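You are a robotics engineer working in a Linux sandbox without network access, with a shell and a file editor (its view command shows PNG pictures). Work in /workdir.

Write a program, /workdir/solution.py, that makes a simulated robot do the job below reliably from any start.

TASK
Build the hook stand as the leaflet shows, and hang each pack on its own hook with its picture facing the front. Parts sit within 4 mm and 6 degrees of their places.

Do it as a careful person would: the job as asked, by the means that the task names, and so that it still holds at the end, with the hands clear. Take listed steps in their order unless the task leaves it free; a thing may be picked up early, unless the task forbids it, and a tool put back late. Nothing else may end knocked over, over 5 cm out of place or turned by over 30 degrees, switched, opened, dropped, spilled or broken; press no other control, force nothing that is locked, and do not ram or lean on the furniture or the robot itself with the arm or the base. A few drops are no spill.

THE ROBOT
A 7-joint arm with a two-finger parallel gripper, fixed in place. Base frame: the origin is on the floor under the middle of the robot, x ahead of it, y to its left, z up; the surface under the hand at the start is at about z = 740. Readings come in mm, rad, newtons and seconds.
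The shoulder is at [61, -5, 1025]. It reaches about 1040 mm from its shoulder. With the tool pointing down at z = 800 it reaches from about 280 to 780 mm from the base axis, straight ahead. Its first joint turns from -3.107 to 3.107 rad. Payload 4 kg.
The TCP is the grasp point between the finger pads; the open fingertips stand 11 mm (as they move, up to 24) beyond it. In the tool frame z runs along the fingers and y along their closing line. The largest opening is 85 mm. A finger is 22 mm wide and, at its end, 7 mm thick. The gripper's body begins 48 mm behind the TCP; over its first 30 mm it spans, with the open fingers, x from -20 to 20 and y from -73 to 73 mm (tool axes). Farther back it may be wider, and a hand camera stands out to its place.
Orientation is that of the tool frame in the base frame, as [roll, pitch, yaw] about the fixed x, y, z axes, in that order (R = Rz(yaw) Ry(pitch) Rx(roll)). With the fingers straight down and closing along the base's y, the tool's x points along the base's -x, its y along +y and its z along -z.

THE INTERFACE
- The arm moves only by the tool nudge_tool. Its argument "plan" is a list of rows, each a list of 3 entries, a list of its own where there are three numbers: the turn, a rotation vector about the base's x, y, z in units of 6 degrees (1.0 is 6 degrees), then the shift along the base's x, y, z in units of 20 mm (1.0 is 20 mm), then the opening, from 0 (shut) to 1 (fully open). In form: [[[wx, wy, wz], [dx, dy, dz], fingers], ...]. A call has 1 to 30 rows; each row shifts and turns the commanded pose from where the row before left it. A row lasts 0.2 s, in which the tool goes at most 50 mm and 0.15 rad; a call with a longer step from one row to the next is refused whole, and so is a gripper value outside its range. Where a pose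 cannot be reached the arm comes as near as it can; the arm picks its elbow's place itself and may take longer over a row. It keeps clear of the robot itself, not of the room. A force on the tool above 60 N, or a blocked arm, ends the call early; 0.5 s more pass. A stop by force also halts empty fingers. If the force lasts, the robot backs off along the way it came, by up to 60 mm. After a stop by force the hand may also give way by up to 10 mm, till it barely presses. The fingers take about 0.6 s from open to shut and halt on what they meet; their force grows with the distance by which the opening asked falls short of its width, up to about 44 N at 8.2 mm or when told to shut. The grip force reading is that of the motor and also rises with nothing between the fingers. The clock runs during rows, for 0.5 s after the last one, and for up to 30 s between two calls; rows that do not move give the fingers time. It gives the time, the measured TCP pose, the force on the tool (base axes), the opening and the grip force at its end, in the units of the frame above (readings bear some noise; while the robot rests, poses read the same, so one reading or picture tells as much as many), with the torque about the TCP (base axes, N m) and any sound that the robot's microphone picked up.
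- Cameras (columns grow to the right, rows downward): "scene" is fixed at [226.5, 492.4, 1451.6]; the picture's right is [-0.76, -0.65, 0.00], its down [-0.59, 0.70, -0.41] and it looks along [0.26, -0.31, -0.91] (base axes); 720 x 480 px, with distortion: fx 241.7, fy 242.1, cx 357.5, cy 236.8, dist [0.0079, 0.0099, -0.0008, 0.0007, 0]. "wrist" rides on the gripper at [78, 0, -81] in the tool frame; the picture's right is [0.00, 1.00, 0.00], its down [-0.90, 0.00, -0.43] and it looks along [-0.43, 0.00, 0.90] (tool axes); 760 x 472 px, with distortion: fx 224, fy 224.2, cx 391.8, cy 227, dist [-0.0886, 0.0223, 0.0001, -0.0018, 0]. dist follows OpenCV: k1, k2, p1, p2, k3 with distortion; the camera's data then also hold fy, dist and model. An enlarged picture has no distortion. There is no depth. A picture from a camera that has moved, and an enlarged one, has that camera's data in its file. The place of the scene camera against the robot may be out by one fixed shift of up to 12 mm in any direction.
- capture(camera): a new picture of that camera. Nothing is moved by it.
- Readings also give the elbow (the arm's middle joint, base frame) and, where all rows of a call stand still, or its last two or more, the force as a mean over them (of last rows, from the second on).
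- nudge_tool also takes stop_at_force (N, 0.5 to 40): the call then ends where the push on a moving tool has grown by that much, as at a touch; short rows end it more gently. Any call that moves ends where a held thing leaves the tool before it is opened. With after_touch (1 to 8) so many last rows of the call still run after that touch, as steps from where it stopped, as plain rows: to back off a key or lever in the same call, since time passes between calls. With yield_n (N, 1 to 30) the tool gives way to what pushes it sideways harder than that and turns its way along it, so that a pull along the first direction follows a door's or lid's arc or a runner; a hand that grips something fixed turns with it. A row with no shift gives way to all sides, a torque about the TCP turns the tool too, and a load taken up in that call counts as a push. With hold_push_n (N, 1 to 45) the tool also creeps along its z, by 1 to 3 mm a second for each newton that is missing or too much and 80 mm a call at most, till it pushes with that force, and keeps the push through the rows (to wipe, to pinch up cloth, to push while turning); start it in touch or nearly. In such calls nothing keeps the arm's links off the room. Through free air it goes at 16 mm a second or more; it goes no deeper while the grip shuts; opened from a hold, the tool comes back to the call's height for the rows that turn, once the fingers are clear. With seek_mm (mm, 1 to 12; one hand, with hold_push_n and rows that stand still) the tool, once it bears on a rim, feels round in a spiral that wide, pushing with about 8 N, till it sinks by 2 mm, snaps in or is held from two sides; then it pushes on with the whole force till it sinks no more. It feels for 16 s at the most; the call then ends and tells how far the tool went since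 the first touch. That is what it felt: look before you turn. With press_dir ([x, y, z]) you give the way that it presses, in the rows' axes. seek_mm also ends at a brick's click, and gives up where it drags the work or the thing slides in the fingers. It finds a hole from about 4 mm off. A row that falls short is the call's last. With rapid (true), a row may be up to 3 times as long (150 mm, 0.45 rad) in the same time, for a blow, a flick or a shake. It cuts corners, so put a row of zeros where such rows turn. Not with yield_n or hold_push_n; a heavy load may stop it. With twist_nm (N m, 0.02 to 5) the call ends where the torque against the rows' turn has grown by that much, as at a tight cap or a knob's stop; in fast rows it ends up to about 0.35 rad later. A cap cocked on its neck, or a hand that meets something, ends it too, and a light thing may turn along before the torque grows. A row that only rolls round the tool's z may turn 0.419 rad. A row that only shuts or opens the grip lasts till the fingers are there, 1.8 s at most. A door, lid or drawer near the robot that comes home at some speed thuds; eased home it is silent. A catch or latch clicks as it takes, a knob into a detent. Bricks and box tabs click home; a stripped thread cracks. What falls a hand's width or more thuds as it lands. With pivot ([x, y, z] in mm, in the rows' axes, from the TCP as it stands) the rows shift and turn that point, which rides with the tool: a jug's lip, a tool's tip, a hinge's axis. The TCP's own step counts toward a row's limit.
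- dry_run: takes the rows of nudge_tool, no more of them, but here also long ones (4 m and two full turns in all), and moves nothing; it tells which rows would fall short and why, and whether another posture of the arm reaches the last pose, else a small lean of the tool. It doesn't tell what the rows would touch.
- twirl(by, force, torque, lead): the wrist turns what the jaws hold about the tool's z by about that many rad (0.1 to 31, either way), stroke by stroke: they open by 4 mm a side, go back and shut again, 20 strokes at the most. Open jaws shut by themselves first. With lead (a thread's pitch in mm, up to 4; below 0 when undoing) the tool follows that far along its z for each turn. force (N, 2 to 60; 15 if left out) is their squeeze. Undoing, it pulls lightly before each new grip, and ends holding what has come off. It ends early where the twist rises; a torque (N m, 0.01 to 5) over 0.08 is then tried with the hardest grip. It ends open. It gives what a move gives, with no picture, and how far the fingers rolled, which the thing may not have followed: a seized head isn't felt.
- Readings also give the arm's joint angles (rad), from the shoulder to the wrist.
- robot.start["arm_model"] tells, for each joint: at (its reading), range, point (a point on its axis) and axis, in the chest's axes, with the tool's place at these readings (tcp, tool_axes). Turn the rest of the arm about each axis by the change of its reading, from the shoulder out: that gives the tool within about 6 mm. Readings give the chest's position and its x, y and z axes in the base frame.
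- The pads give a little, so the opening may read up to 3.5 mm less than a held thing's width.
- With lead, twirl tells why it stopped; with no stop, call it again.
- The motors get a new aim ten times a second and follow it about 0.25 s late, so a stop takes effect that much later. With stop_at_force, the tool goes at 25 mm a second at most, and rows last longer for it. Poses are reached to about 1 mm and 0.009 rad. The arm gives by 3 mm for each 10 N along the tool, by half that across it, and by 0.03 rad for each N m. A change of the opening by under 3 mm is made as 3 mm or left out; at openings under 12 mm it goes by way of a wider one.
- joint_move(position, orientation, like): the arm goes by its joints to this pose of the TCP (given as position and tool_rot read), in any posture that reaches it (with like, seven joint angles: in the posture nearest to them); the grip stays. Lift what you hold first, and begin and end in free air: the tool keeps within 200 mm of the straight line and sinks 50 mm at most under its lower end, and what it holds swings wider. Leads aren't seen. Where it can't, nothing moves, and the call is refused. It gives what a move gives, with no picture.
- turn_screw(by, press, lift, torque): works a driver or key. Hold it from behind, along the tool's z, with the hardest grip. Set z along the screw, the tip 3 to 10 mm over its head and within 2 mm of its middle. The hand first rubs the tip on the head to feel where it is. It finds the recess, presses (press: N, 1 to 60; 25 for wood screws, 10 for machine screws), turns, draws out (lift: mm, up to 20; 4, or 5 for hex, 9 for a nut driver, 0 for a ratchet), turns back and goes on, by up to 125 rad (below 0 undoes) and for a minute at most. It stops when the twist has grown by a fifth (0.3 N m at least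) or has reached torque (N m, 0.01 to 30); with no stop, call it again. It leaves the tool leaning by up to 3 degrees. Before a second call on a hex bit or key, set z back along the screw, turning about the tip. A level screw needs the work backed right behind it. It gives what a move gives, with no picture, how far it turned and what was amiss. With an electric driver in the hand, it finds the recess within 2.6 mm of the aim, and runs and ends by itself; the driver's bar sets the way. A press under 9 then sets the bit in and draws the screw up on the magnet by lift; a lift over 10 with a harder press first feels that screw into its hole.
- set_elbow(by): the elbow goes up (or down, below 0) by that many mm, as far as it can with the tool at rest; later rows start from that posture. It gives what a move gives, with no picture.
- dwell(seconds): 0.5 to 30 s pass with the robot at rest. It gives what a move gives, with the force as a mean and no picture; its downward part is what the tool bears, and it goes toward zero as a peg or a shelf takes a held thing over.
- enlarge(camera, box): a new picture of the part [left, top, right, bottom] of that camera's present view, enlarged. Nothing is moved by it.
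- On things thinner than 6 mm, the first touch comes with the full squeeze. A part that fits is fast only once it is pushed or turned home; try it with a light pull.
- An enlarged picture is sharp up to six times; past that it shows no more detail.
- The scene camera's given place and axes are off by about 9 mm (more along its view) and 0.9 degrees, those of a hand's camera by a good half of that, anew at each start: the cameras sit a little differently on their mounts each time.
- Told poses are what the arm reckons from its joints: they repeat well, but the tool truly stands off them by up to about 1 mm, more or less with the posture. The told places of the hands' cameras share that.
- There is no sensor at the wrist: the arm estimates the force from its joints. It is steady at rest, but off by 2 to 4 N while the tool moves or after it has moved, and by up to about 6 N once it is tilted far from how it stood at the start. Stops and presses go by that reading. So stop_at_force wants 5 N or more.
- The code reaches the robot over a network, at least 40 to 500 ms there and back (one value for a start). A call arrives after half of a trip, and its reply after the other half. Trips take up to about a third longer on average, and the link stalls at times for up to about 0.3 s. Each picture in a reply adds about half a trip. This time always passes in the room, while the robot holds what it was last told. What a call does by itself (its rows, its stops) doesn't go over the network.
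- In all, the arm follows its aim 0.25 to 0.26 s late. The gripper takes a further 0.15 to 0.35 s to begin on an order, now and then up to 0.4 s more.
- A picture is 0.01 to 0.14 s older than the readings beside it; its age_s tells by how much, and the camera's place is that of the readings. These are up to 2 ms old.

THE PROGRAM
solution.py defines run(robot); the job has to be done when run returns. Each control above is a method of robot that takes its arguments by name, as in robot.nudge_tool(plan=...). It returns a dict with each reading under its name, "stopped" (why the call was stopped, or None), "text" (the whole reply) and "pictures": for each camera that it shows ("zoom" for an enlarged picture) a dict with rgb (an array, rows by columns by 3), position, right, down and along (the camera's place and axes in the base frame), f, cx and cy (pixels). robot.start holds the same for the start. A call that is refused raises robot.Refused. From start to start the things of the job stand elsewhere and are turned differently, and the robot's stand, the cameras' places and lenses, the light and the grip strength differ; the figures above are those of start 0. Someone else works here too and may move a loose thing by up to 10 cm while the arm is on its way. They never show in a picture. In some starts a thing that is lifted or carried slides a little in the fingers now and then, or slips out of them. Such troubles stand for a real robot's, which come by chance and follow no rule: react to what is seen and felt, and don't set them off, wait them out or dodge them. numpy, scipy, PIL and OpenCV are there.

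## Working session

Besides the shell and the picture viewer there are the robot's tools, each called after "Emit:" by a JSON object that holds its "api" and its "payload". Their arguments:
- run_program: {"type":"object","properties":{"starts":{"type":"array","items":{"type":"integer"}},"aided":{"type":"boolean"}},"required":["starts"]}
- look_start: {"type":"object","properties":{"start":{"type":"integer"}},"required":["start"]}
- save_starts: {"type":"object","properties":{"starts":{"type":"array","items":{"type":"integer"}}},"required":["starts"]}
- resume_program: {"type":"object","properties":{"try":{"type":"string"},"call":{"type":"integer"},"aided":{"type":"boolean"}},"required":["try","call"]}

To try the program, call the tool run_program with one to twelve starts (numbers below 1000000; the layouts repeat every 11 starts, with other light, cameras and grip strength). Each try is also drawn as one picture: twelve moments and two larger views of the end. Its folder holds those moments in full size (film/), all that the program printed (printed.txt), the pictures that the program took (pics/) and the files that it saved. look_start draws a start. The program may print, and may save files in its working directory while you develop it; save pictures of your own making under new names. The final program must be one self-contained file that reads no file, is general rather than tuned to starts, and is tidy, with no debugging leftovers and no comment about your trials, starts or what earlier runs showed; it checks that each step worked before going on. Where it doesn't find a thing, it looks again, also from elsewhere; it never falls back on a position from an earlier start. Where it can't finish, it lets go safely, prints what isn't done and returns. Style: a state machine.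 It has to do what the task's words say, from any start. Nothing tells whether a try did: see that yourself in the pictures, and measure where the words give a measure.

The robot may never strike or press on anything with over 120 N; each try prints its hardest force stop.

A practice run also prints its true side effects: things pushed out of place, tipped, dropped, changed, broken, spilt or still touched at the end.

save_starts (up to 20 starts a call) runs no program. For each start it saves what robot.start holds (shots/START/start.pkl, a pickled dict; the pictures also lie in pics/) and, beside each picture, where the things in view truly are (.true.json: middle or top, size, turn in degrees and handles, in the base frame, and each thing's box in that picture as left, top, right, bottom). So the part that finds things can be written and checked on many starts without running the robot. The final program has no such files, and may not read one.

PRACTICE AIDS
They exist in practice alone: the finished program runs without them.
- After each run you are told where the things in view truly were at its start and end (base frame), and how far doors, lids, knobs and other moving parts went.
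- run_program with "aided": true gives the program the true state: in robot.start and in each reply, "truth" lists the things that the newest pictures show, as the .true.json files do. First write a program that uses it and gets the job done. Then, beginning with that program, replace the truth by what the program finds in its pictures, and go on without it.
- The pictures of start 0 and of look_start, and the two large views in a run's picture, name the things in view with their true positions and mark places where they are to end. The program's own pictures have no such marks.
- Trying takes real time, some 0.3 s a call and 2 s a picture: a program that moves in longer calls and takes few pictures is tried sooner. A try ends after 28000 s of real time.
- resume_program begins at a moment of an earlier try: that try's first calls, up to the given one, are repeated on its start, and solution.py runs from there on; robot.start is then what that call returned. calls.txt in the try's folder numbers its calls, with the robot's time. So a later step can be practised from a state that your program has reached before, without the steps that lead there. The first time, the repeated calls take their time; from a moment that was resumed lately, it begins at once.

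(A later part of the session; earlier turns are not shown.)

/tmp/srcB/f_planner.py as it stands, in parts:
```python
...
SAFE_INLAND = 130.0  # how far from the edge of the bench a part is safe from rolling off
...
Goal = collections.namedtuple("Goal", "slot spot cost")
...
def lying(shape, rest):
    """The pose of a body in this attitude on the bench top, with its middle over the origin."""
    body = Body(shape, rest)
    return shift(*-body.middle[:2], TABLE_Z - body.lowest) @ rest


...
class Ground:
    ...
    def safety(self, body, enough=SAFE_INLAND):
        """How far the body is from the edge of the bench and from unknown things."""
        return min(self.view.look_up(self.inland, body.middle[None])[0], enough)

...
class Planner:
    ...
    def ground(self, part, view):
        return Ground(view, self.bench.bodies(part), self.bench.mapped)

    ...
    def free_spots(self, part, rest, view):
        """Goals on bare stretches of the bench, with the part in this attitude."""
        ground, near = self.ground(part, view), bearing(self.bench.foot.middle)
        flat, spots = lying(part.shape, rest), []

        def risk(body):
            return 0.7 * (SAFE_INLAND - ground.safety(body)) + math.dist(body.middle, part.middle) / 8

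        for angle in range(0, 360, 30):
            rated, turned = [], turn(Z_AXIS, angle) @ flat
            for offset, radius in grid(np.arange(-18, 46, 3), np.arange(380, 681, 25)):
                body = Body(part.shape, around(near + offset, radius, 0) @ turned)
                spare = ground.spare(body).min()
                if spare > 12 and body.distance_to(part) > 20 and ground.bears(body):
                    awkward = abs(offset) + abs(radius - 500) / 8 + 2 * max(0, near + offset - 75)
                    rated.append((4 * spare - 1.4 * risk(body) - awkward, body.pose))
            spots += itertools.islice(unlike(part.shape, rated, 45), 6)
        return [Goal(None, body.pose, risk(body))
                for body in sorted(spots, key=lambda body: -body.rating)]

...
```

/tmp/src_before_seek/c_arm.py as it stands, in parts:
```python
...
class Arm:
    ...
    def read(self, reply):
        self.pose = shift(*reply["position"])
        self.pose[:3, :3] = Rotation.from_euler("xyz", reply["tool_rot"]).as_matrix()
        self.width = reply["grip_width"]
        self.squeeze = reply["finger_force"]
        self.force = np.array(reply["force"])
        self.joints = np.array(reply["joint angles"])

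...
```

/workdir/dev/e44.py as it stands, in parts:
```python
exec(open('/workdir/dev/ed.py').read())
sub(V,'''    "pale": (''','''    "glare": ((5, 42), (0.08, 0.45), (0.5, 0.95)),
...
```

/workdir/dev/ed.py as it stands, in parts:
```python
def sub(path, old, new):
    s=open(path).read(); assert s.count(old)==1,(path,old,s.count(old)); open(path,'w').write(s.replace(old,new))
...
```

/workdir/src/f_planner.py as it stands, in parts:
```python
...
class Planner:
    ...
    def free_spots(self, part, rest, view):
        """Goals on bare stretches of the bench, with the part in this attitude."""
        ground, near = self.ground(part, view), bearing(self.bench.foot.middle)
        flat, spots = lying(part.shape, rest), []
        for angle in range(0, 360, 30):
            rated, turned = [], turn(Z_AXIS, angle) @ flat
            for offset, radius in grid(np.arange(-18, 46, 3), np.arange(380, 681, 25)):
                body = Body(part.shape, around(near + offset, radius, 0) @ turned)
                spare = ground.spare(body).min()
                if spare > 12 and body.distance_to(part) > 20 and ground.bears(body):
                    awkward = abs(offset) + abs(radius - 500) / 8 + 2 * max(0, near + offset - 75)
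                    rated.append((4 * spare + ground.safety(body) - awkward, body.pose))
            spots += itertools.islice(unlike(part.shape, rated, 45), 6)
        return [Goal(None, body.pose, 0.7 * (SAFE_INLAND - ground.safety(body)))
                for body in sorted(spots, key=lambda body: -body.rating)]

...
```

```bash
cd /workdir && cat src/a_poses.py src/c_arm.py; diff -r dev/src_040 src | head -300
```

```text
"""Builds the hook stand from its parts and hangs the three packs on it.

The hand camera is calibrated on the fingers.  Every part is then measured by
fitting its outline to pictures: where it lies, how it sits in the fingers, and where
it has come to rest.  Lengths are in mm and poses are 4x4 matrices in the base frame.
"""
import collections
import contextlib
import dataclasses
import enum
import functools
import itertools
import math

import cv2
import numpy as np
from scipy.optimize import least_squares
from scipy.spatial.transform import Rotation

TABLE_Z = 740.0
FULL_OPENING = 85.0
X_AXIS, Y_AXIS, Z_AXIS = np.eye(3)


class Trouble(Exception):
    """A step did not go as planned."""


class Moved(Trouble):
    """A thing is no longer where it was seen."""


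# ----------------------------------------------------------------------------- poses

def shift(x=0.0, y=0.0, z=0.0):
    pose = np.eye(4)
    pose[:3, 3] = x, y, z
    return pose


def twist(step):
    """The pose made of the shift step[:3] and the rotation vector step[3:] (rad)."""
    pose = shift(*step[:3])
    pose[:3, :3] = cv2.Rodrigues(np.array(step[3:], float))[0]
    return pose


def turn(axis, degrees):
    return twist([0, 0, 0, *(math.radians(degrees) * np.asarray(axis))])


def inverse(pose):
    back = np.eye(4)
    back[:3, :3] = pose[:3, :3].T
    back[:3, 3] = -pose[:3, :3].T @ pose[:3, 3]
    return back


def carry(pose, points):
    return np.asarray(points, float) @ pose[:3, :3].T + pose[:3, 3]


def heading(pose):
    """Direction of a pose's x axis seen from above, in degrees."""
    return math.degrees(math.atan2(pose[1, 0], pose[0, 0]))


def laid_flat(pose):
    return shift(*pose[:2, 3], TABLE_Z) @ turn(Z_AXIS, heading(pose))


def rotation_between(a, b):
    """The rotation vector, in the outer frame, that turns pose a into pose b."""
    return Rotation.from_matrix(b[:3, :3] @ a[:3, :3].T).as_rotvec()


def gap(a, b):
    """Distance (mm) and angle (degrees) between two poses."""
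    cosine = (np.sum(a[:3, :3] * b[:3, :3]) - 1) / 2
    return np.linalg.norm(a[:3, 3] - b[:3, 3]), math.degrees(math.acos(np.clip(cosine, -1, 1)))


def blend(a, b, share):
    pose = twist([0, 0, 0, *(share * rotation_between(a, b))]) @ a
    pose[:3, 3] = a[:3, 3] + share * (b[:3, 3] - a[:3, 3])
    return pose


def subdivide(poses, step, angle):
    """The poses after the first, with more put in so that no step is too long."""
    dense = []
    for a, b in zip(poses, poses[1:]):
        distance, turned = gap(a, b)
        count = max(1, math.ceil(max(distance / step, turned / angle)))
        dense += [blend(a, b, (i + 1) / count) for i in range(count)]
    return dense


def unit(vectors):
    return vectors / np.maximum(np.linalg.norm(vectors, axis=-1, keepdims=True), 1e-9)


def grid(*axes):
    return np.array(list(itertools.product(*axes)), float)


def span(reach, step):
    count = int(round(reach / step))
    return np.arange(-count, count + 1) * step

# ------------------------------------------------------------------------------- arm

SHOULDER = np.array([60.0, 0.0, 1025.0])
UPPER_ARM, FOREARM, WRIST_TO_TCP = 420.8, 314.3, 309.5
FULL_STRETCH, WRIST_BEND = 727.0, 1.97
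LEFTMOST, LEFTMOST_HIGH = 110, 84  # bearings beyond which the robot's own mast is in the way
POINT_DOWN = turn(Y_AXIS, 180)
PRELOAD = 1.8  # how far the fingers' aim lies inside a thing that they hold lightly


def bearing(point):
    """Direction of a point from the arm's first axis, in degrees."""
    return math.degrees(math.atan2(point[1] - SHOULDER[1], point[0] - SHOULDER[0]))


def radius_of(point):
    return math.hypot(point[0] - SHOULDER[0], point[1] - SHOULDER[1])


def outward(pose):
    """The level direction that leads from the first axis to the pose."""
    return unit(pose[:2, 3] - SHOULDER[:2])


def around(direction, radius, z):
    """The pose at this bearing and radius from the first axis, x pointing outward."""
    return shift(*SHOULDER[:2]) @ turn(Z_AXIS, direction) @ shift(radius, 0, z)


def posture(tool):
    """Joint angles with the elbow up, and how far the wrist is from the shoulder."""
    wrist = tool[:3, 3] - WRIST_TO_TCP * tool[:3, 2] - SHOULDER
    stretch = np.linalg.norm(wrist)
    cosine = (stretch ** 2 - UPPER_ARM ** 2 - FOREARM ** 2) / (2 * UPPER_ARM * FOREARM)
    q1 = math.atan2(wrist[1], wrist[0])
    q4 = math.acos(np.clip(cosine, -1, 1))
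    q2 = math.acos(wrist[2] / stretch) - math.atan2(
        FOREARM * math.sin(q4), UPPER_ARM + FOREARM * math.cos(q4))
    hand = (twist([0, 0, 0, 0, -q2 - q4, 0]) @ twist([0, 0, 0, 0, 0, -q1]) @ tool)[:3, :3]
    q5 = -math.atan2(hand[1, 2], hand[0, 2])
    q6 = math.acos(np.clip(hand[2, 2], -1, 1))
    q7 = math.atan2(hand[2, 1], hand[2, 0])
    return np.array([q1, q2, 0.0, q4, q5, q6, q7]), stretch


def tool_at(q):
    """The inverse of posture."""
    arm = twist([*SHOULDER, 0, 0, q[0]]) @ twist([0, 0, 0, 0, q[1], 0]) @ shift(z=UPPER_ARM)
    arm = arm @ twist([0, 0, 0, 0, q[3], 0]) @ shift(z=FOREARM) @ twist([0, 0, 0, 0, 0, -q[4]])
    return arm @ twist([0, 0, 0, 0, q[5], 0]) @ twist([0, 0, WRIST_TO_TCP, 0, 0, math.pi - q[6]])


def ease(tool):
    """How far a pose is inside the arm's limits, in mm or in half degrees."""
    q, stretch = posture(tool)
    spare = min(2.45 - q[3], 2.3 - abs(q[4]), q[5] - 0.3, WRIST_BEND - q[5], 2.92 - abs(q[6]))
    return min(FULL_STRETCH - stretch, 2 * math.degrees(spare), 2 * (LEFTMOST - math.degrees(q[0])))


class Arm:
    """Moves the tool through poses and keeps track of the commanded pose."""

    def __init__(self, robot):
        self.robot = robot
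        self._read(robot.start)
        self.aim = self.pose.copy()
        self.opening = min(self.width, FULL_OPENING)

    def _read(self, reply):
        self.pose = shift(*reply["position"])
        self.pose[:3, :3] = Rotation.from_euler("xyz", reply["tool_rot"]).as_matrix()
        self.width = reply["grip_width"]
        self.squeeze = reply["finger_force"]
        self.force = np.array(reply["force"])
        self.joints = np.array(reply["joint angles"])

    @property
    def hand(self):
        return hand_at(self.pose, min(self.width, FULL_OPENING))

    @property
    def askew(self):
        """Whether the joints have drifted far from the posture with the elbow up."""
        return np.abs(self.joints - posture(self.pose)[0]).max() > 0.9

    def _row(self, a, b):
        return [(rotation_between(a, b) / math.radians(6)).tolist(),
                ((b[:3, 3] - a[:3, 3]) / 20).tolist(), self.opening / FULL_OPENING]

    def move(self, poses, step=35.0, guard=None, settle=2):
        """Goes through the poses.  Returns False where it was stopped on the way."""
        dense = subdivide([self.aim, *poses], step, min(7.5, step * 0.4))
        dense += [dense[-1]] * settle
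        options = {"stop_at_force": guard} if guard else {}
        for first in range(0, len(dense), 30):
            chunk = [self.aim] + dense[first:first + 30]
            reply = self.robot.nudge_tool(
                plan=[self._row(a, b) for a, b in zip(chunk, chunk[1:])], **options)
            self._read(reply)
            self.aim = chunk[-1]
            distance, angle = gap(self.aim, self.pose)
            if reply["stopped"] or distance > 12 or angle > 4:
                self.aim = self.pose.copy()
                return False
        if not guard:
            self.aim = blend(self.aim, self.pose, 1.0 if distance > 2 or angle > 0.8 else 0.25)
        return True

    def set_opening(self, opening):
        self.opening = float(np.clip(opening, 0, FULL_OPENING))
        self._read(self.robot.nudge_tool(plan=[self._row(self.aim, self.aim)] * 2))

    def tighten(self, force):
        """Raises a light grip to about this force; small changes go by way of a wider opening."""
        closer = min(PRELOAD * (force / max(self.squeeze, 1) - 1), 3)
        if closer > 0.4:
            for opening in (self.width + 2, self.opening - closer):
                self.set_opening(opening)

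    def raise_elbow(self):
        self._read(self.robot.set_elbow(by=250))
        self.aim = self.pose.copy()

    def unwind(self, tool):
        """Goes by the joints to this pose, with the elbow up, if there is such a way."""
        with contextlib.suppress(self.robot.Refused):
            self._read(self.robot.joint_move(
                position=tool[:3, 3].tolist(),
                orientation=Rotation.from_matrix(tool[:3, :3]).as_euler("xyz").tolist(),
                like=posture(tool)[0].tolist()))
            self.aim = self.pose.copy()

diff -r dev/src_040/c_arm.py src/c_arm.py
8a9
> PRELOAD = 1.8  # how far the fingers' aim lies inside a thing that they hold lightly
111a113,119
> 
>     def tighten(self, force):
>         """Raises a light grip to about this force; small changes go by way of a wider opening."""
>         closer = min(PRELOAD * (force / max(self.squeeze, 1) - 1), 3)
>         if closer > 0.4:
>             for opening in (self.width + 2, self.opening - closer):
>                 self.set_opening(opening)
diff -r dev/src_040/e_parts.py src/e_parts.py
101a102
> PACK_SQUEEZE = 12.0  # a force (N) that holds a carton well and does not crush it
151c152
<         self.vacated = []  # the parts as they lay when they were taken
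---
>         self.mapped = []  # the parts as they lay when the latest map was made
diff -r dev/src_040/f_planner.py src/f_planner.py
10,11c10,14
< # A way to move a part: which twin of it is taken and by which grasp, where it goes (to a slot
< # of the stand, or else to a pose on the bench), and the openings to take and to leave it with.
---
> SAFE_INLAND = 130.0  # how far from the edge of the bench a part is safe from rolling off
> # Where a part may go: to a slot of the stand, or else to a pose on the bench; with a cost.
> Goal = collections.namedtuple("Goal", "slot spot cost")
> # A way to move a part: which twin of it is taken and by which grasp, where it goes, and the
> # openings to take and to leave it with.
168c171
<     def __init__(self, view, obstacles, known=()):
---
>     def __init__(self, view, obstacles, known):
195c198
<     def safety(self, body, enough=130):
---
>     def safety(self, body, enough=SAFE_INLAND):
225a229,231
>     def ground(self, part, view):
>         return Ground(view, self.bench.bodies(part), self.bench.mapped)
> 
251c257,258
<         holds, ways = list(self.holds(part, held)), [self.way_in(part, *goal) for goal in goals]
---
>         holds = list(self.holds(part, held))
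>         ways = [self.way_in(part, goal.slot, goal.spot) for goal in goals]
268c275
<         options = sorted((hold[0] + reach_cost(way, hold[2]), index, number)
---
>         options = sorted((hold[0] + goals[number].cost + reach_cost(way, hold[2]), index, number)
279c286
<                     best, lowest = Plan(twin, grasp, *goals[number], take, leave), cost
---
>                     best, lowest = Plan(twin, grasp, *goals[number][:2], take, leave), cost
284c291
<         goals = [(slot, None) for slot in self.bench.free_slots(part)]
---
>         goals = [Goal(slot, None, 0) for slot in self.bench.free_slots(part)]
289c296
<         ground, near = Ground(view, self.bench.bodies(part)), bearing(self.bench.foot.middle)
---
>         ground, near = self.ground(part, view), bearing(self.bench.foot.middle)
300c307,308
<         return [(None, body.pose) for body in sorted(spots, key=lambda body: -body.rating)]
---
>         return [Goal(None, body.pose, 0.7 * (SAFE_INLAND - ground.safety(body)))
>                 for body in sorted(spots, key=lambda body: -body.rating)]
305c313
<             with supposing(part, goal[1]):
---
>             with supposing(part, goal.spot):
318c326
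<         with supposing(part, goal[1]):
---
>         with supposing(part, goal.spot):
366,367c374,375
<         for _, spot in self.free_spots(part, POINT_DOWN @ cargo.load.pose, view):
<             tool = spot @ inverse(cargo.load.pose)
---
>         for goal in self.free_spots(part, POINT_DOWN @ cargo.load.pose, view):
>             tool = goal.spot @ inverse(cargo.load.pose)
375c383
<         ground = Ground(view, self.bench.bodies(part), [part])
---
>         ground = self.ground(part, view)
diff -r dev/src_040/g_job.py src/g_job.py
232,235c232,238
<     def map_strangers(self):
<         """Notes what else the latest map shows, provided that all parts are accounted for."""
<         if not self.load and all(part.pose is not None for part in self.bench.parts):
<             self.bench.strangers = strangers(self.view, self.bench.bodies())
---
>     def take_stock(self):
>         """Notes which parts the latest map shows and, if it shows them all, what else it does."""
>         bench = self.bench
>         bench.mapped = [Body(part.shape, part.pose) for part in bench.parts
>                         if part.pose is not None and not (self.load and part is self.part)]
>         if len(bench.mapped) == len(bench.parts):
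>             bench.strangers = strangers(self.view, bench.bodies())
289c292
<                 if part.kind in (POST_KIND, BAR_KIND):
---
>                 if part.kind is not HOOK_KIND:
318a322,323
>             if self.gripping() and thing.kind is PACK_KIND:
>                 self.arm.tighten(PACK_SQUEEZE)
397c402
<         self.map_strangers()
---
>         self.take_stock()
424c429
<         self.map_strangers()
---
>         self.take_stock()
551d555
<         self.bench.vacated.append(Body(part.shape, part.pose))
567c571
<         ground = Ground(self.view, self.bench.bodies(self.part), self.bench.vacated)
---
>         ground = self.planner.ground(self.part, self.view)
```

```bash
cd /workdir && python3 - <<'E'
exec(open('/workdir/dev/ed.py').read())
sub(A,"from scipy.optimize import least_squares\n","")
sub(F,"""        flat, spots = lying(part.shape, rest), []
        for angle in range(0, 360, 30):""","""        flat, spots = lying(part.shape, rest), []

        def risk(body):
            distance = math.dist(body.middle, part.middle)
            return 0.7 * (SAFE_INLAND - ground.safety(body)) + distance / 8

        for angle in range(0, 360, 30):""")
sub(F,"rated.append((4 * spare + ground.safety(body) - awkward, body.pose))","rated.append((4 * spare - 1.4 * risk(body) - awkward, body.pose))")
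sub(F,"""        return [Goal(None, body.pose, 0.7 * (SAFE_INLAND - ground.safety(body)))
""","""        return [Goal(None, body.pose, risk(body))
""")
E
sed -n 290,315p src/f_planner.py; cat dev/mk.sh; cat src/*.py > /tmp/s.py; python3 -m pyflakes /tmp/s.py 2>&1 | head; awk 'length>100' /tmp/s.py; grep -n "least_squares" /tmp/s.py; cat dev/covsum.sh; sed -n 1,60p dev/cover.py
```

```text
        """A plan that takes the part straight to a place of the stand."""
        goals = [Goal(slot, None, 0) for slot in self.bench.free_slots(part)]
        return self.choose(part, goals, held, first_fit)

    def free_spots(self, part, rest, view):
        """Goals on bare stretches of the bench, with the part in this attitude."""
        ground, near = self.ground(part, view), bearing(self.bench.foot.middle)
        flat, spots = lying(part.shape, rest), []

        def risk(body):
            distance = math.dist(body.middle, part.middle)
            return 0.7 * (SAFE_INLAND - ground.safety(body)) + distance / 8

        for angle in range(0, 360, 30):
            rated, turned = [], turn(Z_AXIS, angle) @ flat
            for offset, radius in grid(np.arange(-18, 46, 3), np.arange(380, 681, 25)):
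                body = Body(part.shape, around(near + offset, radius, 0) @ turned)
                spare = ground.spare(body).min()
                if spare > 12 and body.distance_to(part) > 20 and ground.bears(body):
                    awkward = abs(offset) + abs(radius - 500) / 8 + 2 * max(0, near + offset - 75)
                    rated.append((4 * spare - 1.4 * risk(body) - awkward, body.pose))
            spots += itertools.islice(unlike(part.shape, rated, 45), 6)
        return [Goal(None, body.pose, risk(body))
                for body in sorted(spots, key=lambda body: -body.rating)]

    def stopover(self, part, view, held=None):
#!/bin/bash
cd /workdir; cat src/*.py dev/wrap.py | sed "s/__FORCED__/${1:-0}/; s/__INSERT__/${2:-0}/" > solution.py; python3 -m py_compile solution.py; awk 'length>100{print FILENAME": "FNR}' src/*.py
python3.13: No module named pyflakes
cat /tmp/cov?.txt | awk '{k=($3=="crossbar")?$3:($4=="pack"?"pack":$3); r=($3=="crossbar")?$4:$5; c[k" "r]++} END{for(i in c) print i,c[i]}' | sort
exec(open('/workdir/dev/t7.py').read().split("if __name__")[0])
from scipy.spatial import ConvexHull
COM={id(POST):(0,0,0),id(BAR):(0,0,12),id(PACK):(0,0,38),id(HOOK):(0,-12,-17)}
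def rests(shape):
    H=ConvexHull(shape.points); com=np.array(COM[id(shape)],float); rng=np.random.default_rng(0); out=[]
    for d in unit(rng.normal(size=(150,3))):
        for k in range(400):
            h=(shape.points[H.vertices]-com)@d; w=np.exp((h-h.max())/0.15); p=(w@(shape.points[H.vertices]-com))/w.sum()
            d=unit(d-0.004*unit(p-(p@d)*d)*min(1,np.linalg.norm(p-(p@d)*d))*(6 if k<300 else 0.5))
        out.append(d if shape is HOOK else np.eye(3)[np.abs(d).argmax()]*np.sign(d[np.abs(d).argmax()]))
    return out
RESTS={}
def fallen(part,xy,rng,B):
    if id(part.shape) not in RESTS: RESTS[id(part.shape)]=rests(part.shape)
    for _ in range(200):
        d=RESTS[id(part.shape)][rng.integers(150)]; T=np.eye(4); T[:3,:3]=Rotation.align_vectors([[0,0,-1]],[d])[0].as_matrix()
        b=Body(part.shape,turn(Z_AXIS,rng.uniform(0,360))@T); at=xy+rng.normal(size=2)*35
        b.pose=shift(*(at-b.middle[:2]),TABLE_Z-b.lowest)@b.pose
        loc=carry(inverse(B.foot.pose),b.middle)
        if abs(loc[0])<120 and abs(loc[1])<45: b.pose=shift(z=10.05)@b.pose
        wood=B.view.look_up(B.view.wood,b.corners)
        if all(b.clearance(o)>=0 for o in B.bodies(part)) and B.view.look_up(B.view.share('wood',TABLE_Z,B.bodies()),b.middle[None])>0.5: return b.pose,d
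    return None,None
def samples():
    out=[]
    for s in range(11):
        B=bench_of(s); B.view.wood=B.view.share('wood',TABLE_Z); Pl=Planner(B); rng=np.random.default_rng(s)
        if not Pl.reach_test()(B.foot.pose,6):
            g=Pl.foot_goal(B.bodies(B.foot))
            for k in range(2): B.move(B.foot,Pl.drag(g).spot)
        for step in B.steps:
            for k in range(len(step)):
                parts=sorted([p for p in step if not p.home],key=lambda p:(p.slot!=1,radius_of(p.middle)))
                plan=None
                for part in parts:
                    plan=Pl.fitting(part)
                    if plan: break
                slot=plan.slot if plan else B.free_slots(part)[0]; goal=B.place(part.kind,slot)
                a,b=part.middle[:2],Body(part.shape,B.way_to(goal,part.kind)[0]).middle[:2]
                for j in range(3):
                    u=np.clip(rng.uniform(-0.25,1.25),0,1); pose,d=fallen(part,a+u*(b-a),rng,B)
                    if pose is not None:
                        out.append(dict(s=s,name=part.name,u=u,down=d,state=[(t.name,pose if t is part else t.pose,None if t is part else t.holder and t.holder.name,t.slot,t.home) for t in B.things]))
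                part.pose=goal; part.slot=slot; part.holder=B.foot; part.home=True
    return out
_B={}
def restore(c):
    if c['s'] not in _B: _B[c['s']]=bench_of(c['s'])
    B=_B[c['s']]; N={t.name:t for t in B.things}
    for n,p,h,slot,home in c['state']:
        t=N[n]; t.pose=p; t.holder=N.get(h); t.slot=slot; t.home=home; t.tries=0; t.facing_known=True; t.pushes=[]
    N[c['name']].tries=1
    if not hasattr(B,'first'): B.first=[Body(t.shape,t.pose) for t in bench_of(c['s']).bodies()]
    for p in B.view.pictures:
        if not hasattr(p,'fixed'): p._masks['wood']=np.maximum(p.mask('wood',B.view.white),1-uncovered(p,B.first)); p.fixed=1
    return B,N[c['name']]
def routes(B,part,plan,Pl):
    g=plan.grasp; w=Pl.way_in(part,plan.slot,plan.spot); out=B.way_out(part)[0]@plan.twin; pose=part.pose@plan.twin
    a=route(around(bearing(B.foot.middle),440,1100)@HALF_TURN@POINT_DOWN,pose@g.pose@shift(z=-BACK_OFF),Cargo(plan.take,None),B.bodies())
    b=route(out@g.pose,w[0]@g.pose,Cargo(g.width,Body(part.shape,inverse(g.pose))),B.bodies(part))
```

```bash
cd /workdir && cat src/e_parts.py; sed -n 334,366p src/g_job.py
```

```text
# ----------------------------------------------------------------------------- parts

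# The tool's pose in the part's frame, the width held, the opening asked, the lean and a cost.
Grasp = collections.namedtuple("Grasp", "pose width ask lean cost")


def grasps(width, ask, points, spins, leans, depths, side=np.eye(4)):
    """Grasps from the part's top or another side, the fingertips `depth` beyond each point."""
    found = []
    for (i, point), spin, lean, (j, depth) in itertools.product(
            enumerate(points), spins, leans, enumerate(depths)):
        pose = shift(*point) @ side @ turn(Z_AXIS, spin) @ turn(Y_AXIS, lean) @ POINT_DOWN
        found.append(Grasp(pose @ shift(z=depth - fingertip(width)), width, ask, lean,
                           30 * i + 15 * j + abs(lean) + 0.3 * max(lean, 0)))
    return found


def either_way(*angles):
    return [sign * angle for angle in angles for sign in (-1, 1)]


# How an upright thing shows from above: as a level rectangle of its colour round `middle`.
# It is tried at these turns, and may be off by so much (mm and degrees).
Patch = collections.namedtuple("Patch", "middle length width turns shift turn")


@dataclasses.dataclass(eq=False)
class Kind:
    """What all things of one sort share."""

    shape: Shape
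    patch: Patch = None
    paint: np.ndarray = ()  # points that show the thing's colour
    grasps: list = ()
    spare_grasps: list = ()  # for a part that has fallen over
    rests: list = ()  # the attitudes in which it may be set down, the best first
    twins: list = (np.eye(4),)  # turns that leave it the same
    way_in: list = ()  # shifts from its place that lead it there
    press: float = 0.0  # how far past its place it is sent
    guard: float = 14.0  # the force (N) at which that move is given up
    pivot: tuple = (0, 0, 0)  # where it is borne
    play: tuple = ()  # how far it may sit off a seat, as shifts and turns about the pivot


UPRIGHT, HALF_TURN, QUARTERS = np.eye(4), turn(Z_AXIS, 180), (0, 90, 180, 270)
ALL_ROUND = np.arange(-180, 180, 15)
FOOT_KIND = Kind(
    FOOT, Patch((0, -36, 10), 201, 29, (0, 180), 15, 4), grid(span(95, 10), [-48, -24], [10]),
    [grasp for x in (-115, 115)
     for grasp in grasps(24, 0, [(x, 35, 26)], QUARTERS, span(20, 10), [6])])
BLOCK_KIND = Kind(
    BLOCK, Patch((0, 0, 15), 265, 65, (0, 180), 15, 5), grid(span(125, 10), [-25], [8]))
LEAFLET_KIND = Kind(
    LEAFLET, Patch((0, 20, 5), 420, 30, (0, 180), 25, 4), grid(span(200, 10), [2], [4]))
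POST_KIND = Kind(
    POST, grasps=grasps(15, 0, [(0, 0, 57)], QUARTERS, span(60, 10), (14, -1)),
    spare_grasps=grasps(15, 0, [(0, 0, 50), (0, 0, 25), (0, 0, 0)], QUARTERS,
                        either_way(35, 45, 55, 70, 90), (4, 0, -4)),
    rests=[turn(Y_AXIS, 90)],
    twins=[turn(Z_AXIS, spin) @ turn(X_AXIS, end) for end in (0, 180) for spin in QUARTERS],
    way_in=[(0, 0, 42), (0, 0, 0)], press=3.0, pivot=(0, 0, -60), play=(3, 3, 4, 2, 2, 2))
BAR_KIND = Kind(
    BAR, Patch((0, 0, 22), 254, 10, [0], 8, 4), grid(span(120, 6), [0], [15]),
    grasps(8, 0, [(x, 0, 12) for x in (0, 25, -25)], (0, 180), span(30, 10), (9, 4)),
    grasps(8, 0, [(x, 0, 12) for x in (0, 36, -36)], (0, 180), ALL_ROUND, [3])
    + grasps(24.2, 0, [(36, 0, 13.1), (-36, 0, 13.1)], (0, 180), ALL_ROUND, (2, -1),
             turn(X_AXIS, 90)),
    rests=[UPRIGHT, turn(Y_AXIS, 90), turn(X_AXIS, 90), turn(X_AXIS, 180)],
    twins=[UPRIGHT, HALF_TURN],
    way_in=[(0, 0, 31), (0, 0, 0)], press=3.0, play=(5, 5, 5, 1.5, 1.5, 1.5))
BETWEEN_HOOKS = grasps(8, 8, [(x, 0, 20) for x in (36, -36)], (0, 180), span(30, 10), [4])
HOOK_KIND = Kind(
    HOOK, grasps=grasps(13.6, 0, [(0, 0, -9)], (0, 180), span(40, 10), (10, 5)),
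    spare_grasps=grasps(13.6, 0, [(0, 0, -9), (5, 0, -7), (-5, 0, -7)], (0, 180), ALL_ROUND,
                        (4, -1))
    + grasps(26, 0, [(0, 0, -12)], (90, 270), ALL_ROUND, (4, -2, -6))
    + grasps(19, 0, [(0, -25, -26), (0, -48, -26)], (90, 270), ALL_ROUND, (8, 3)),
    rests=[turn(X_AXIS, 5), turn(Y_AXIS, 90), turn(Y_AXIS, -90),
           *(turn(X_AXIS, angle) for angle in (-39, -90, -112, 160))],
    way_in=[(0, -3, 38), (0, -3, 23.5), (0, -0.2, 23.5), (0, -0.2, 0)], press=2.0,
    play=(5, 4, 0.5, 5, 1, 2))
PACK_KIND = Kind(
    PACK, Patch((0, 0, 75), 46, 22, (0, 45, 90, 135), 20, 24), grid([-19, 19], [0], [80, 89, 99]),
    grasps(46, 43, [(0, 0, 62)], (90, 270), span(50, 10), (6, -5)),
    grasps(46, 43, [(0, 0, 55), (0, 0, 30)], (90, 270), ALL_ROUND, (6, 0, -4))
    + grasps(21.8, 19, [(0, 0, 50), (0, 0, 30)], (0, 180), ALL_ROUND, (6, -5)),
    rests=[UPRIGHT, turn(X_AXIS, -90), turn(X_AXIS, 90), turn(Y_AXIS, 90), turn(Y_AXIS, -90)],
    way_in=[(0, -53, 6), (0, -30, 6), (0, -20, 4.5), (0, 0, 4), (0, 0, 0.5)], guard=8,
    pivot=(0, 0, 94), play=(5, 10, 2, 4, 3, 6))

# Places as the leaflet shows them, and where the block holds its parts.
SOCKETS = [shift(x, 35, 87) for x in (-115, 115)]
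BAR_PLACE = shift(0, 35, 142)
NOTCHES = [shift(x, 0, 24) for x in (-72, 0, 72)]
ON_HOOK = shift(0, -33.5, -118.5)
# The joints have play: a hook hangs a little low, and more so once the stand bears a pack.
EMPTY_SAG, LOADED_SAG = shift(0, 0, -2.0), shift(0, -2.5, -4.2)
CARD_CHROMA = np.array([0.17, 0.03, -0.2])
PACK_COLOURS = ["blue", "green", "purple"]
PACK_SQUEEZE = 12.0  # a force (N) that holds a carton well and does not crush it
BLOCK_HOLES = [shift(x, 0, 83) for x in (-64, -112)]
BLOCK_RAIL = [shift(x, 17, 48) for x in (-12.5, 45.5, 103.5)]
NESTED = [{POST, BLOCK}, {POST, BAR}, {HOOK, BAR}]  # pairs that fit closely into one another


class Thing(Body):
    """Something on the bench; its pose is None while it is not found.

    holder: the thing that it stands in or hangs on.  slot: which of its kind's places it is for.
    home: it has been seen to sit there as it should.  doubtful: something has happened since.
    tries: how often its handling has failed.
    urgent: it has fallen or is hemmed in, and is fetched before more parts get in the way.
    pushes: where it lay each time that it was pushed, and that push.
    lost_at: where it was last known to be.  searches: how often in a row it was sought in vain.
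    """

    def __init__(self, name, kind, colour="steel", slot=None):
        super().__init__(kind.shape, None)
        self.name, self.kind, self.colour, self.slot = name, kind, colour, slot
        self.tries, self.urgent, self.pushes = 0, False, []
        self.lost_at, self.searches = None, 0
        self.lose()

    def lose(self):
        if self.pose is not None:
            self.lost_at = self.middle
        self.pose, self.holder, self.home, self.doubtful = None, None, False, False
        self.facing_known = self.kind is not PACK_KIND

    def offset_from(self, place):
        """How far the pivot is from where it would be at this place, in the place's axes."""
        return carry(inverse(place) @ self.pose, self.kind.pivot) - self.kind.pivot


class Bench:
    """All that is known about the things on the bench."""

    def __init__(self):
        self.foot = Thing("foot", FOOT_KIND, "yellow")
        self.block = Thing("hook block", BLOCK_KIND, "pine")
        self.posts = [Thing(f"post {i + 1}", POST_KIND) for i in range(2)]
        self.bar = Thing("crossbar", BAR_KIND, "red", 0)
        self.hooks = [Thing(f"hook {i + 1}", HOOK_KIND) for i in range(3)]
        self.packs = [Thing(f"{colour} pack", PACK_KIND, colour, slot)
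                      for slot, colour in enumerate(PACK_COLOURS)]
        self.steps = [self.posts, [self.bar], self.hooks, self.packs]
        self.parts = [part for step in self.steps for part in step]
        self.things = [self.foot, self.block, *self.parts]
        self.leaflets, self.strangers = [], []
        self.mapped = []  # the parts as they lay when the latest map was made
        self.white = None

    def bodies(self, *but):
        return [thing for thing in self.things + self.leaflets
                if thing.pose is not None and thing not in but]

    def obstacles(self, part):
        """What the hand must avoid; strangers matter once the part is not as it was laid out."""
        return self.bodies(part) + (self.strangers if part.tries else [])

    def holds(self, holder, body):
        return body in self.parts and body.holder is holder

    def borne_by(self, part):
        """The parts of the next step that rest on this one."""
        kind = {POST_KIND: BAR_KIND, BAR_KIND: HOOK_KIND, HOOK_KIND: PACK_KIND}.get(part.kind)
        return [other for other in self.parts
                if other.kind is kind and other.holder is part.holder is self.foot
                and (kind is not PACK_KIND or other.slot == part.slot)]

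    def doubt(self):
        for part in self.parts:
            part.doubtful = part.home

    def to_review(self):
        """The doubtful parts that bear no part in its place, which would vouch for them."""
        return [part for part in self.parts[::-1] if part.home and part.doubtful
                and not any(other.home for other in self.borne_by(part))]

    def move(self, thing, pose):
        """Gives a thing a new pose; what it holds goes with it."""
        for part in self.parts:
            if part.holder is thing:
                part.pose = pose @ inverse(thing.pose) @ part.pose
        thing.pose = pose

    def vacant_slots(self, part):
        """The places that would do for this part, and that no other has taken."""
        step = next(step for step in self.steps if part in step)
        taken = [other.slot for other in step if other is not part and other.holder is self.foot]
        return [slot for slot in ([part.slot] if part in self.packs else range(len(step)))
                if slot not in taken]

    def free_slots(self, part):
        """The places that this part may go to now: none till the steps before it are done."""
        earlier = itertools.takewhile(lambda other: other.kind is not part.kind, self.parts)
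        return self.vacant_slots(part) if all(other.home for other in earlier) else []

    def drawn_place(self, kind, slot):
        """The place in the leaflet, in the foot's frame."""
        if kind is POST_KIND:
            return SOCKETS[slot]
        if kind is BAR_KIND:
            return BAR_PLACE
        return BAR_PLACE @ NOTCHES[slot] @ (ON_HOOK if kind is PACK_KIND else UPRIGHT)

    def place(self, kind, slot):
        """Where the part has to go."""
        drawn = self.foot.pose @ self.drawn_place(kind, slot)
        if kind is not PACK_KIND:
            return drawn
        loaded = any(pack.holder for pack in self.packs)
        return drawn @ (LOADED_SAG if loaded else EMPTY_SAG)

    def open_places(self, part):
        """The part as it would be in each place that it may go to now."""
        return [Body(part.shape, self.place(part.kind, slot)) for slot in self.free_slots(part)]

    def sits_well(self, part, slack=1.0):
        """Whether the part is borne at its place, and level."""
        place = self.place(part.kind, part.slot)
        turned = np.degrees(place[:3, :3].T @ rotation_between(place, part.pose))
        allowed = np.array((6, 1.2, 1.2) if part.kind is BAR_KIND else (8, 6, 6))
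        return (np.linalg.norm(part.offset_from(place)) < 4 * slack
                and (np.abs(turned) < slack * allowed).all())

    def settle(self, part):
        """Takes note of it where a part that was lost has come to rest in a place of the stand."""
        for slot in self.vacant_slots(part):
            place = self.place(part.kind, slot)
            part.pose = min((part.pose @ twin for twin in part.kind.twins),
                            key=lambda pose: gap(pose, place)[1])
            leeway = (8, 35 if part.kind is PACK_KIND else 8, 12)
            if (np.abs(part.offset_from(place)) < leeway).all() and part.pose[2, 2] > 0.9:
                part.slot, part.holder = slot, self.foot
                part.home = self.sits_well(part) and part.facing_known
                return

    def way_to(self, pose, kind):
        """The poses that lead a part of this kind to this pose on the stand."""
        return [shift(*self.foot.pose[:3, :3] @ offset) @ pose for offset in kind.way_in]

    def way_out(self, part):
        """The part's poses from clear of its holder down to where it is."""
        if part.holder is self.foot:
            return self.way_to(part.pose, part.kind)[:-1] + [part.pose]
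        for rise in [40] if part.holder else range(16, 65, 8):
            lifted = Body(part.shape, shift(z=rise) @ part.pose)
            if all(lifted.clearance(other, 5) > 4 for other in self.bodies(part)
                   if part.clearance(other, 5) < 2):
                break
        return [lifted.pose, part.pose]


def tint(thing, body, pictures, others, white):
    """The share of the thing's painted points that show its colour with it at this pose."""
    if not len(thing.kind.paint):
        return 1.0
    points, values = carry(body.pose, thing.kind.paint), [np.zeros(0)]
    for picture in pictures:
        index = picture.unhidden(points, others)
        if len(index):
            mask = picture.mask(thing.colour, white)
            values.append(sample(mask, picture.project(points[index])[None])[0])
    values = np.concatenate(values)
    return values.mean() if len(values) else 0.0


def plausible(thing, body, pictures, others, white):
    """Whether the thing at this pose would be clear of all else, and shows its colour there."""
    solid = [other for other in others if {thing.shape, other.shape} not in NESTED]
    return (body.lowest > TABLE_Z - 4 and all(body.clearance(other) > -3 for other in solid)
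            and tint(thing, body, pictures, others, white) > 0.5)


def sightings(thing, view, others):
    """Yields each likely place of the thing, upright on the bench top."""
    middle, length, width, turns, off, askew = thing.kind.patch
    for patch in view.patches(thing.colour, TABLE_Z + middle[2], length, width, 6):
        guesses = [Body(thing.shape, patch @ turn(Z_AXIS, angle) @ inverse(shift(*middle)))
                   for angle in turns]
        found = max((locate(guess, patch, (off, off, 0, 0, 0, askew), view.pictures, others)
                     for guess in guesses), key=lambda body: body.rating)
        if found.rating > 0.5 and plausible(thing, found, view.pictures, others, view.white):
            yield found


def search(thing, view, others):
    """The best sighting of the whole thing, or None."""
    best = None
    for found in sightings(thing, view, others):
        whole = any(picture.inside(picture.project(found.corners), -10).all()
                    for picture in view.pictures)
        if whole and (best is None or found.rating > best.rating):
            best = found
            if best.rating > 0.72:
                break
    return best


def identify(part, spot, pictures, others, changes, places):
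    """The part as it lies near this spot, in whatever attitude or in one of its places; or None."""
    def fit(guess, off, askew, rivals):
        return locate(guess, shift(*guess.middle), (off,) * 3 + (askew,) * 3, pictures, others,
                      rivals)

    guesses = scan(part.shape, spot, pictures, others, changes)
    guesses += [place for place in places if math.dist(place.middle, spot) < part.shape.radius]
    found = [fit(guess, 1.5 * part.shape.radius / SCAN_CELLS, 8, 1) for guess in guesses]
    for count, off in ((4, part.shape.radius / 14), (2, 3)):
        found = sorted(found, key=lambda body: -body.rating)[:count]
        found += [fit(body, off, 5, 6) for body in found]
    found = [body for body in found if body.rating > 0.62
             and plausible(part, body, pictures, others, changes.view.white)]
    return max(found, key=lambda body: body.rating, default=None)


def search_leaflets(view, others):
    """The leaflets that face the robot; the hand has to keep clear of them."""
    leaflets, wood = [], view.share("wood", TABLE_Z)
    found = sightings(Thing("leaflet", LEAFLET_KIND, "pale"), view, others)
    for sheet in sorted(found, key=lambda body: -body.rating):
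        before = carry(sheet.pose, grid(span(200, 10), [-12], [0]))
        if (sheet.rating > 0.6 and sheet.pose[:3, 1] @ (sheet.middle - SHOULDER) > 0
                and view.look_up(wood, before).mean() > 0.4
                and all(sheet.clearance(other) > 0 for other in leaflets)):
            leaflets.append(sheet)
    return leaflets


def faces_front(pack, picture, others, white):
    """Whether the pack's -y face is the one with the picture; None where that is unclear.

    The picture is printed on the pack's own colour, while the back is plain card.
    """
    def chroma(points):
        logs = np.log(sample(picture.tone(1), picture.project(points)[None])[0] ** 2 / white)
        return logs - logs.mean(1, keepdims=True) - CARD_CHROMA

    slant = pack.pose[:3, 1] @ unit(picture.eye - pack.middle)
    face = carry(pack.pose, grid(span(18, 3), [math.copysign(11, slant)], np.arange(36, 69, 2)))
    face = face[picture.unhidden(face, [pack, *others])]
    tab = carry(pack.pose, grid([-19, 19], [0], np.arange(78, 101, 2)))
    tab = tab[picture.unhidden(tab, others)]
    if abs(slant) < 0.3 or len(face) < 80 or len(tab) < 5:
        return None
    own = np.median(chroma(tab), axis=0)
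    coloured = np.percentile(chroma(face) @ own / (own @ own), 85)
    return None if 0.27 < coloured < 0.36 else bool((coloured > 0.3) == (slant < 0))
    def adopt(self, plan):
        """Takes up a plan; from now on the part is known by the twin that the plan uses."""
        self.plan = plan
        self.part.pose = self.part.pose @ plan.twin
        if self.load:
            self.load.pose = self.load.pose @ plan.twin
        return State.CARRY if self.load else State.APPROACH

    def way_in(self):
        return self.planner.way_in(self.part, self.plan.slot, self.plan.spot)

    # States.

    def calibrate(self):
        """Looks at the open fingers from a few places to learn how the camera sits on the hand."""
        start, pictures = min(bearing(self.arm.pose[:3, 3]), LEFTMOST_HIGH - 24), []
        self.arm.opening = FULL_OPENING
        rise = max(0, FREE_AIR - self.arm.aim[2, 3])
        self.go([within_reach(shift(z=rise) @ self.arm.aim, False)])
        for offset in (0, -25, 25, -50):
            if self.arm.askew:
                self.arm.unwind(overview(start + offset))
        for offset in (0, 12, 24, -12):
            self.travel(overview(start + offset))
            pictures = pictures[-1:] + [self.camera.fingers()]
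            pads = locate(Body(PADS, UPRIGHT), UPRIGHT, (16, 16, 16, 1.5, 1.5, 1.5), pictures, [],
                          rivals=6)
            if len(pictures) > 1 and pads.rating > 0.85:
                refine(pads, UPRIGHT, np.repeat([9, 0.03], 3), pictures, [], (0.5, 0.4, 0.3))
                self.camera.place = inverse(pads.pose) @ self.camera.place
                return State.FIND_FOOT
        raise Trouble("cannot make out the fingers")
```

```bash
cd /workdir && cat dev/wrap.py; cat dev/brief.py; ls; ls tries 2>/dev/null | tail -5
```

```text
# ======================= development wrapper =======================
import pickle, time, traceback, os
np.set_printoptions(precision=1, suppress=True, linewidth=200)
_LOG = open('log.txt', 'w'); _N = [0]; _TRUTH = {}
_print = print
def _log(*a): _print(*a, file=_LOG, flush=True)
def print(*a): _print(*a); _log('PRINT', *a)
class _Spy:
    def __init__(s, r): s.r = r; s.start = r.start; s.Refused = r.Refused; s.n = 0; s.t = 0
    def __getattr__(s, name):
        def call(**k):
            rep = getattr(s.r, name)(**k); s.n += 1
            if rep.get('truth'): _TRUTH['t'] = rep['truth']
            if 'position' in rep and name != 'enlarge':
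                s.t = rep['time_s']
                T = shift(*rep['position']); T[:3, :3] = Rotation.from_euler('xyz', rep['tool_rot']).as_matrix()
                snd = [l for l in rep['text'].split('\n') if 'sound' in l.lower() or 'hear' in l.lower()]
                _log(f"   #{s.n} t{s.t:.0f} {name[:5]} n{len(k.get('plan', []))} g{k.get('stop_at_force')} p{np.array(rep['position'])} F{np.array(rep['force'])} w{rep['grip_width']} f{rep['finger_force']} dq{np.abs(np.array(rep['joint angles']) - posture(T)[0]).max():.2f} e{ease(T):.0f}", rep['stopped'] or '', *snd)
            return rep
        return call
def _overlay(pic, body, others):
    im = pic.rgb[:, :, ::-1].copy()
    for u in [u for o in outlines(body, [pic], others, 3000) for u in o.pixels]: cv2.circle(im, (int(round(u[0] * 8)), int(round(u[1] * 8))), 7, (255, 255, 0), -1, 8, 3)
    return im
_WIDE = [0]; _wide = Camera.wide
def _w(self):
    p = _wide(self); _WIDE[0] = p.focal; return p
Camera.wide = _w
_measure = Job.measure
def _m(self, thing, frame, freedom, picture, *a):
    f = _measure(self, thing, frame, freedom, picture, *a); _N[0] += 1
    d = inverse(thing.pose) @ f.pose
    _log(f" {'w' if abs(picture.focal - _WIDE[0]) < 0.01 else 'm'}{_N[0]} {thing.name} r{f.rating:.2f} v{f.on_view:.0f} f{picture.focal:.0f} d{d[:3, 3]} {np.degrees(rotation_between(np.eye(4), d))} at{f.middle}")
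    tr = None
    if _TRUTH.get('t'):
        key = {'po': 'post', 'cr': 'crossbar', 'fo': 'foot', 'bl': 'bag clip', 'gr': 'jar label', 'pu': 'sachet', 'ho': 'hook block' if 'block' in thing.name else 'loop hook'}[thing.name[:2]]
        c = sorted([t for t in _TRUTH['t'] if key in t['name']], key=lambda t: np.linalg.norm(f.middle - t['centre']))
        if c:
            tr = c[0]; e = f.middle - tr['centre']
            if abs(picture.focal - _WIDE[0]) > 0.01 or np.abs(e).max() > 5: _log(f"      err{e} tilt {math.degrees(math.acos(min(1, abs(f.pose[2, 2])))):.1f}/{tr['tilt']} yaw {heading(f.pose):.0f}/{tr['yaw']:.0f}")
    others = self.bench.bodies(thing)
    if abs(picture.focal - _WIDE[0]) > 0.01 or f.rating < 0.66:
        cv2.imwrite(f'm{_N[0]:03d}.jpg', _overlay(picture, f, others), [1, 85])
    names = {id(v): k for k, v in globals().items() if isinstance(v, Shape)}
    if not hasattr(picture, 'tag'):
        picture.tag = _N[0]; cv2.imwrite(f'p{_N[0]:03d}.jpg', picture.rgb[:, :, ::-1], [1, 97])
    pickle.dump(dict(pic=picture.tag, pose=picture.pose, focal=picture.focal, centre=picture.centre, tool=picture.hand[0].pose, width=self.arm.width, name=thing.name, shape=names[id(thing.shape)], guess=thing.pose, found=f.pose, rating=f.rating, frame=frame, freedom=freedom, white=self.bench.white, truth=tr, others=[(names[id(o.shape)], o.pose) for o in others]), open(f'm{_N[0]:03d}.pkl', 'wb'))
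    return f
Job.measure = _m
_identify = identify
def identify(part, spot, pictures, others, changes, places):
    f = _identify(part, spot, pictures, others, changes, places); _N[0] += 1
    key = {'po': 'post', 'cr': 'crossbar', 'bl': 'bag clip', 'gr': 'jar label', 'pu': 'sachet', 'ho': 'loop hook'}[part.name[:2]]
    tr = sorted([t for t in _TRUTH.get('t', []) if key in t['name']], key=lambda t: np.linalg.norm(spot - t['centre']))[:1]
    _log(f' seek{_N[0]} {part.name} spot {spot} n{len(pictures)}', f and f'r{f.rating:.2f} at {f.middle} tilt {math.degrees(math.acos(np.clip(f.pose[2, 2], -1, 1))):.0f}', [(t['centre'], t['tilt']) for t in tr])
    cv2.imwrite(f's{_N[0]:03d}.jpg', np.hstack([cv2.resize(_overlay(p, f, others) if f else p.rgb[:, :, ::-1], (570, 354)) for p in pictures]), [1, 85])
    return f
_front = faces_front
def faces_front(*a):
    v = _front(*a); _log(' facing', a[0].name, v); return v
def _wrap(name):
    fn = getattr(Job, name)
    def w(self):
        t0 = time.process_time()
        _log(name.upper(), self.part.name if self.part else '')
        r = fn(self)
        if name == 'choose' and r is State.PUSH: _log('  plan push slot None', self.part.name, self.plan.start[:3, 3], self.plan.end[:3, 3], self.plan.start[:3, 2])
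        if name == 'choose' and r in (State.APPROACH, State.CARRY):
            g = self.plan.grasp
            _log(f'  plan {self.part.name} slot {self.plan.slot} lean {math.degrees(math.acos(min(1, abs(g.pose[2, 2])))):.0f} cost {g.cost} w{g.width} open {self.plan.take}/{self.plan.leave}', '' if self.plan.spot is None else f'spot {self.plan.spot[:3, 3]} up {self.plan.spot[2, :3]}')
        if name == 'park' and _TRUTH.get('t'):
            self.camera.wide()
        if name in ('park', 'survey') and _TRUTH.get('t'):
            _log('   TRUE', [(t['name'][:9], [int(v) for v in t['centre']], int(t['yaw']), t['tilt']) for t in _TRUTH['t'] if any(k in t['name'] for k in ('post', 'bar', 'loop', 'pack', 'foot'))])
        if name == 'calibrate': _log('  place', self.camera.place[:3, 3])
        if name == 'survey':
            _log('  ', [(getattr(b, 'name', 'leaflet'), b.middle.round().tolist(), round(heading(b.pose))) for b in self.bench.bodies() if not getattr(b, 'holder', None)])
            pickle.dump(dict(white=self.view.white, pics=[dict(rgb=cv2.imencode('.jpg', p.rgb, [1, 97])[1], pose=p.pose, focal=p.focal, centre=p.centre, tool=p.hand[0].pose, width=self.arm.width) for p in self.view.pictures], bodies=[(b.name, b.pose, b.holder and b.holder.name, b.slot) for b in (self.bench.foot, self.bench.block, *self.bench.parts)], leaflets=[l.pose for l in self.bench.leaflets], truth=_TRUTH.get('t')), open(f'survey{self.robot.n}.pkl', 'wb'))
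        if time.process_time() - t0 > 4: _log(f'  cpu {time.process_time() - t0:.1f}')
        return r
    setattr(Job, name, w)
for _s in State:
    if _s is not State.DONE: _wrap(_s.name.lower())
_FORCED = __FORCED__
_DROPS = {}
_travel = Job.travel
def _t(self, target, watch=False, paths=None):
    if self.load and (watch or paths): _log('  route', 'high' if not paths else [round(min(b.lowest for b in moving_bodies(t, self.cargo)) - TABLE_Z) for t in paths[1]])
    if self.load and watch and _DROPS.get(self.part.name, 2) < 1 and self.plan.slot is not None:
        share = _DROPS.pop(self.part.name); paths = paths or self.paths_to(target)
        if paths:
            path = subdivide([self.arm.aim] + paths[0][1:] + paths[1][1:] + paths[2][1:], 35, 7.5); k = max(1, int(len(path) * share))
            a = self.arm; ask = a.opening; rows = []; chunk = [a.aim] + path[:k + 2]
            for i, (p, q) in enumerate(zip(chunk, chunk[1:])):
                a.opening = ask if i < k - 1 else self.plan.grasp.width + 8; rows.append(a._row(p, q))
            rows += [a._row(chunk[-1], chunk[-1])] * 4
            if len(rows) > 30: self.robot.nudge_tool(plan=rows[:-30][:30])
            a._read(self.robot.nudge_tool(plan=rows[-30:])); a.aim = a.pose.copy(); a.set_opening(ask)
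            print(f'FORCED {self.part.name} at {share:.2f} from {carry(a.pose @ self.load.pose, self.part.shape.middle)}'); self.go([])
    return _travel(self, target, watch, paths)
Job.travel = _t
_go = Job.go
def _g(self, poses, **o):
    if self.load and o.get('step') == 6 and o.get('settle') == 3 and _DROPS.get(self.part.name, 0) >= 1:
        share = _DROPS.pop(self.part.name) - 1; a = self.arm; ask = a.opening
        path = subdivide([a.aim] + list(poses), 2, 2); a.move(path[:max(1, int(len(path) * share))], step=6, guard=o['guard'])
        a.set_opening(self.plan.grasp.width + 8); a.set_opening(self.plan.grasp.width + 8); a.set_opening(ask)
        print(f'FORCED {self.part.name} in insertion at {share:.2f}')
    return _go(self, poses, **o)
Job.go = _g
def run(robot):
    rng = np.random.default_rng(int(abs(robot.start['position'][1]) * 10 + robot.start['pictures']['wrist']['rgb'][::50, ::50].sum()))
    for names in [('post 1', 'post 2'), ('crossbar',), ('hook 1', 'hook 2', 'hook 3'), ('blue pack', 'green pack', 'purple pack')]:
        if rng.uniform() < _FORCED: _DROPS[names[rng.integers(len(names))]] = rng.uniform(0.05, 0.95) if rng.uniform() > __INSERT__ else rng.uniform(1, 1.6)
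    try: Job(_Spy(robot)).run()
    except Exception: _log(traceback.format_exc()); raise
import sys,re,glob,ast,numpy as np,math
def final(line):
    T=ast.literal_eval(line.split('TRUE')[1].strip()); f=[t for t in T if t[0].startswith('stand')]
    if not f: return 'no foot in view'
    f=f[0]; a=math.radians(f[2]); out=[]
    for t in T:
        if t is f: continue
        d=np.array(t[1][:2])-f[1][:2]; x=d@[math.cos(a),math.sin(a)]; y=d@[-math.sin(a),math.cos(a)]
        out.append(f"{t[0][:2]}({x:.0f},{y:.0f},{t[1][2]-740} y{(t[2]-f[2]+45)%(90 if t[0][:2]=='sq' else 180 if t[0][:2]=='cr' else 360)-45} t{t[3]})")
    return ' '.join(sorted(out))
for run in sys.argv[1:]:
  for d in sorted(glob.glob(f'/workdir/runs/{run}*')):
    try: L=open(d+'/log.txt').read().split('\n')
    except Exception: continue
    print('=====',d.split('/')[-1]); state=''; last=None; plans=[]
    for i,l in enumerate(L):
        if re.match('[A-Z_]+ ',l) and not l.startswith('PRINT'): state=l
        say=False
        if l.startswith('PRINT') or l.startswith(' seek') or l.startswith('Traceback'): say=True
        m=re.match(r' ([mw])\d+ .* r([\d.]+) v\d+ f\d+ d\[(.*?)\] \[(.*?)\]',l)
        if m:
            dd=np.array(m[3].split(),float); rr=np.array(m[4].split(),float)
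            say=float(m[2])<0.7 or np.abs(dd).max()>5 or np.abs(rr).max()>5
            if L[i+1].strip().startswith('err'):
                e=np.array(re.search(r'err\[(.*?)\]',L[i+1])[1].split(),float)
                say=say or np.abs(e).max()>2.6
                l=l.split(' at[')[0]+' '+L[i+1].strip()
        m=re.match(r'   #\d+ .* F\[(.*?)\] w.* dq([\d.]+) e(-?\d+) (.*)',l)
        if m: say=np.abs(np.array(m[1].split(),float)).max()>11 or m[4].strip()!='' or float(m[2])>1.2; l=l.split('; the comm')[0]
        if l.startswith('  plan') and 'slot None' in l: say=True
        if l.startswith('  cpu') and float(l.split()[1])>25: say=True
        if 'TRUE' in l: last=l
        if say: print(f'[{state.strip()}]',re.sub(' +',' ',l)[:200])
    if last: print('END',final(last))
__pycache__
dev
pics
runs
shots
solution.py
src
start0
v
```

```bash
cd /workdir && bash dev/mk.sh 0 0 && ls runs | tail -5
```

```text
040_start109
040_start99
041_start103
042_start103
043_start80
```

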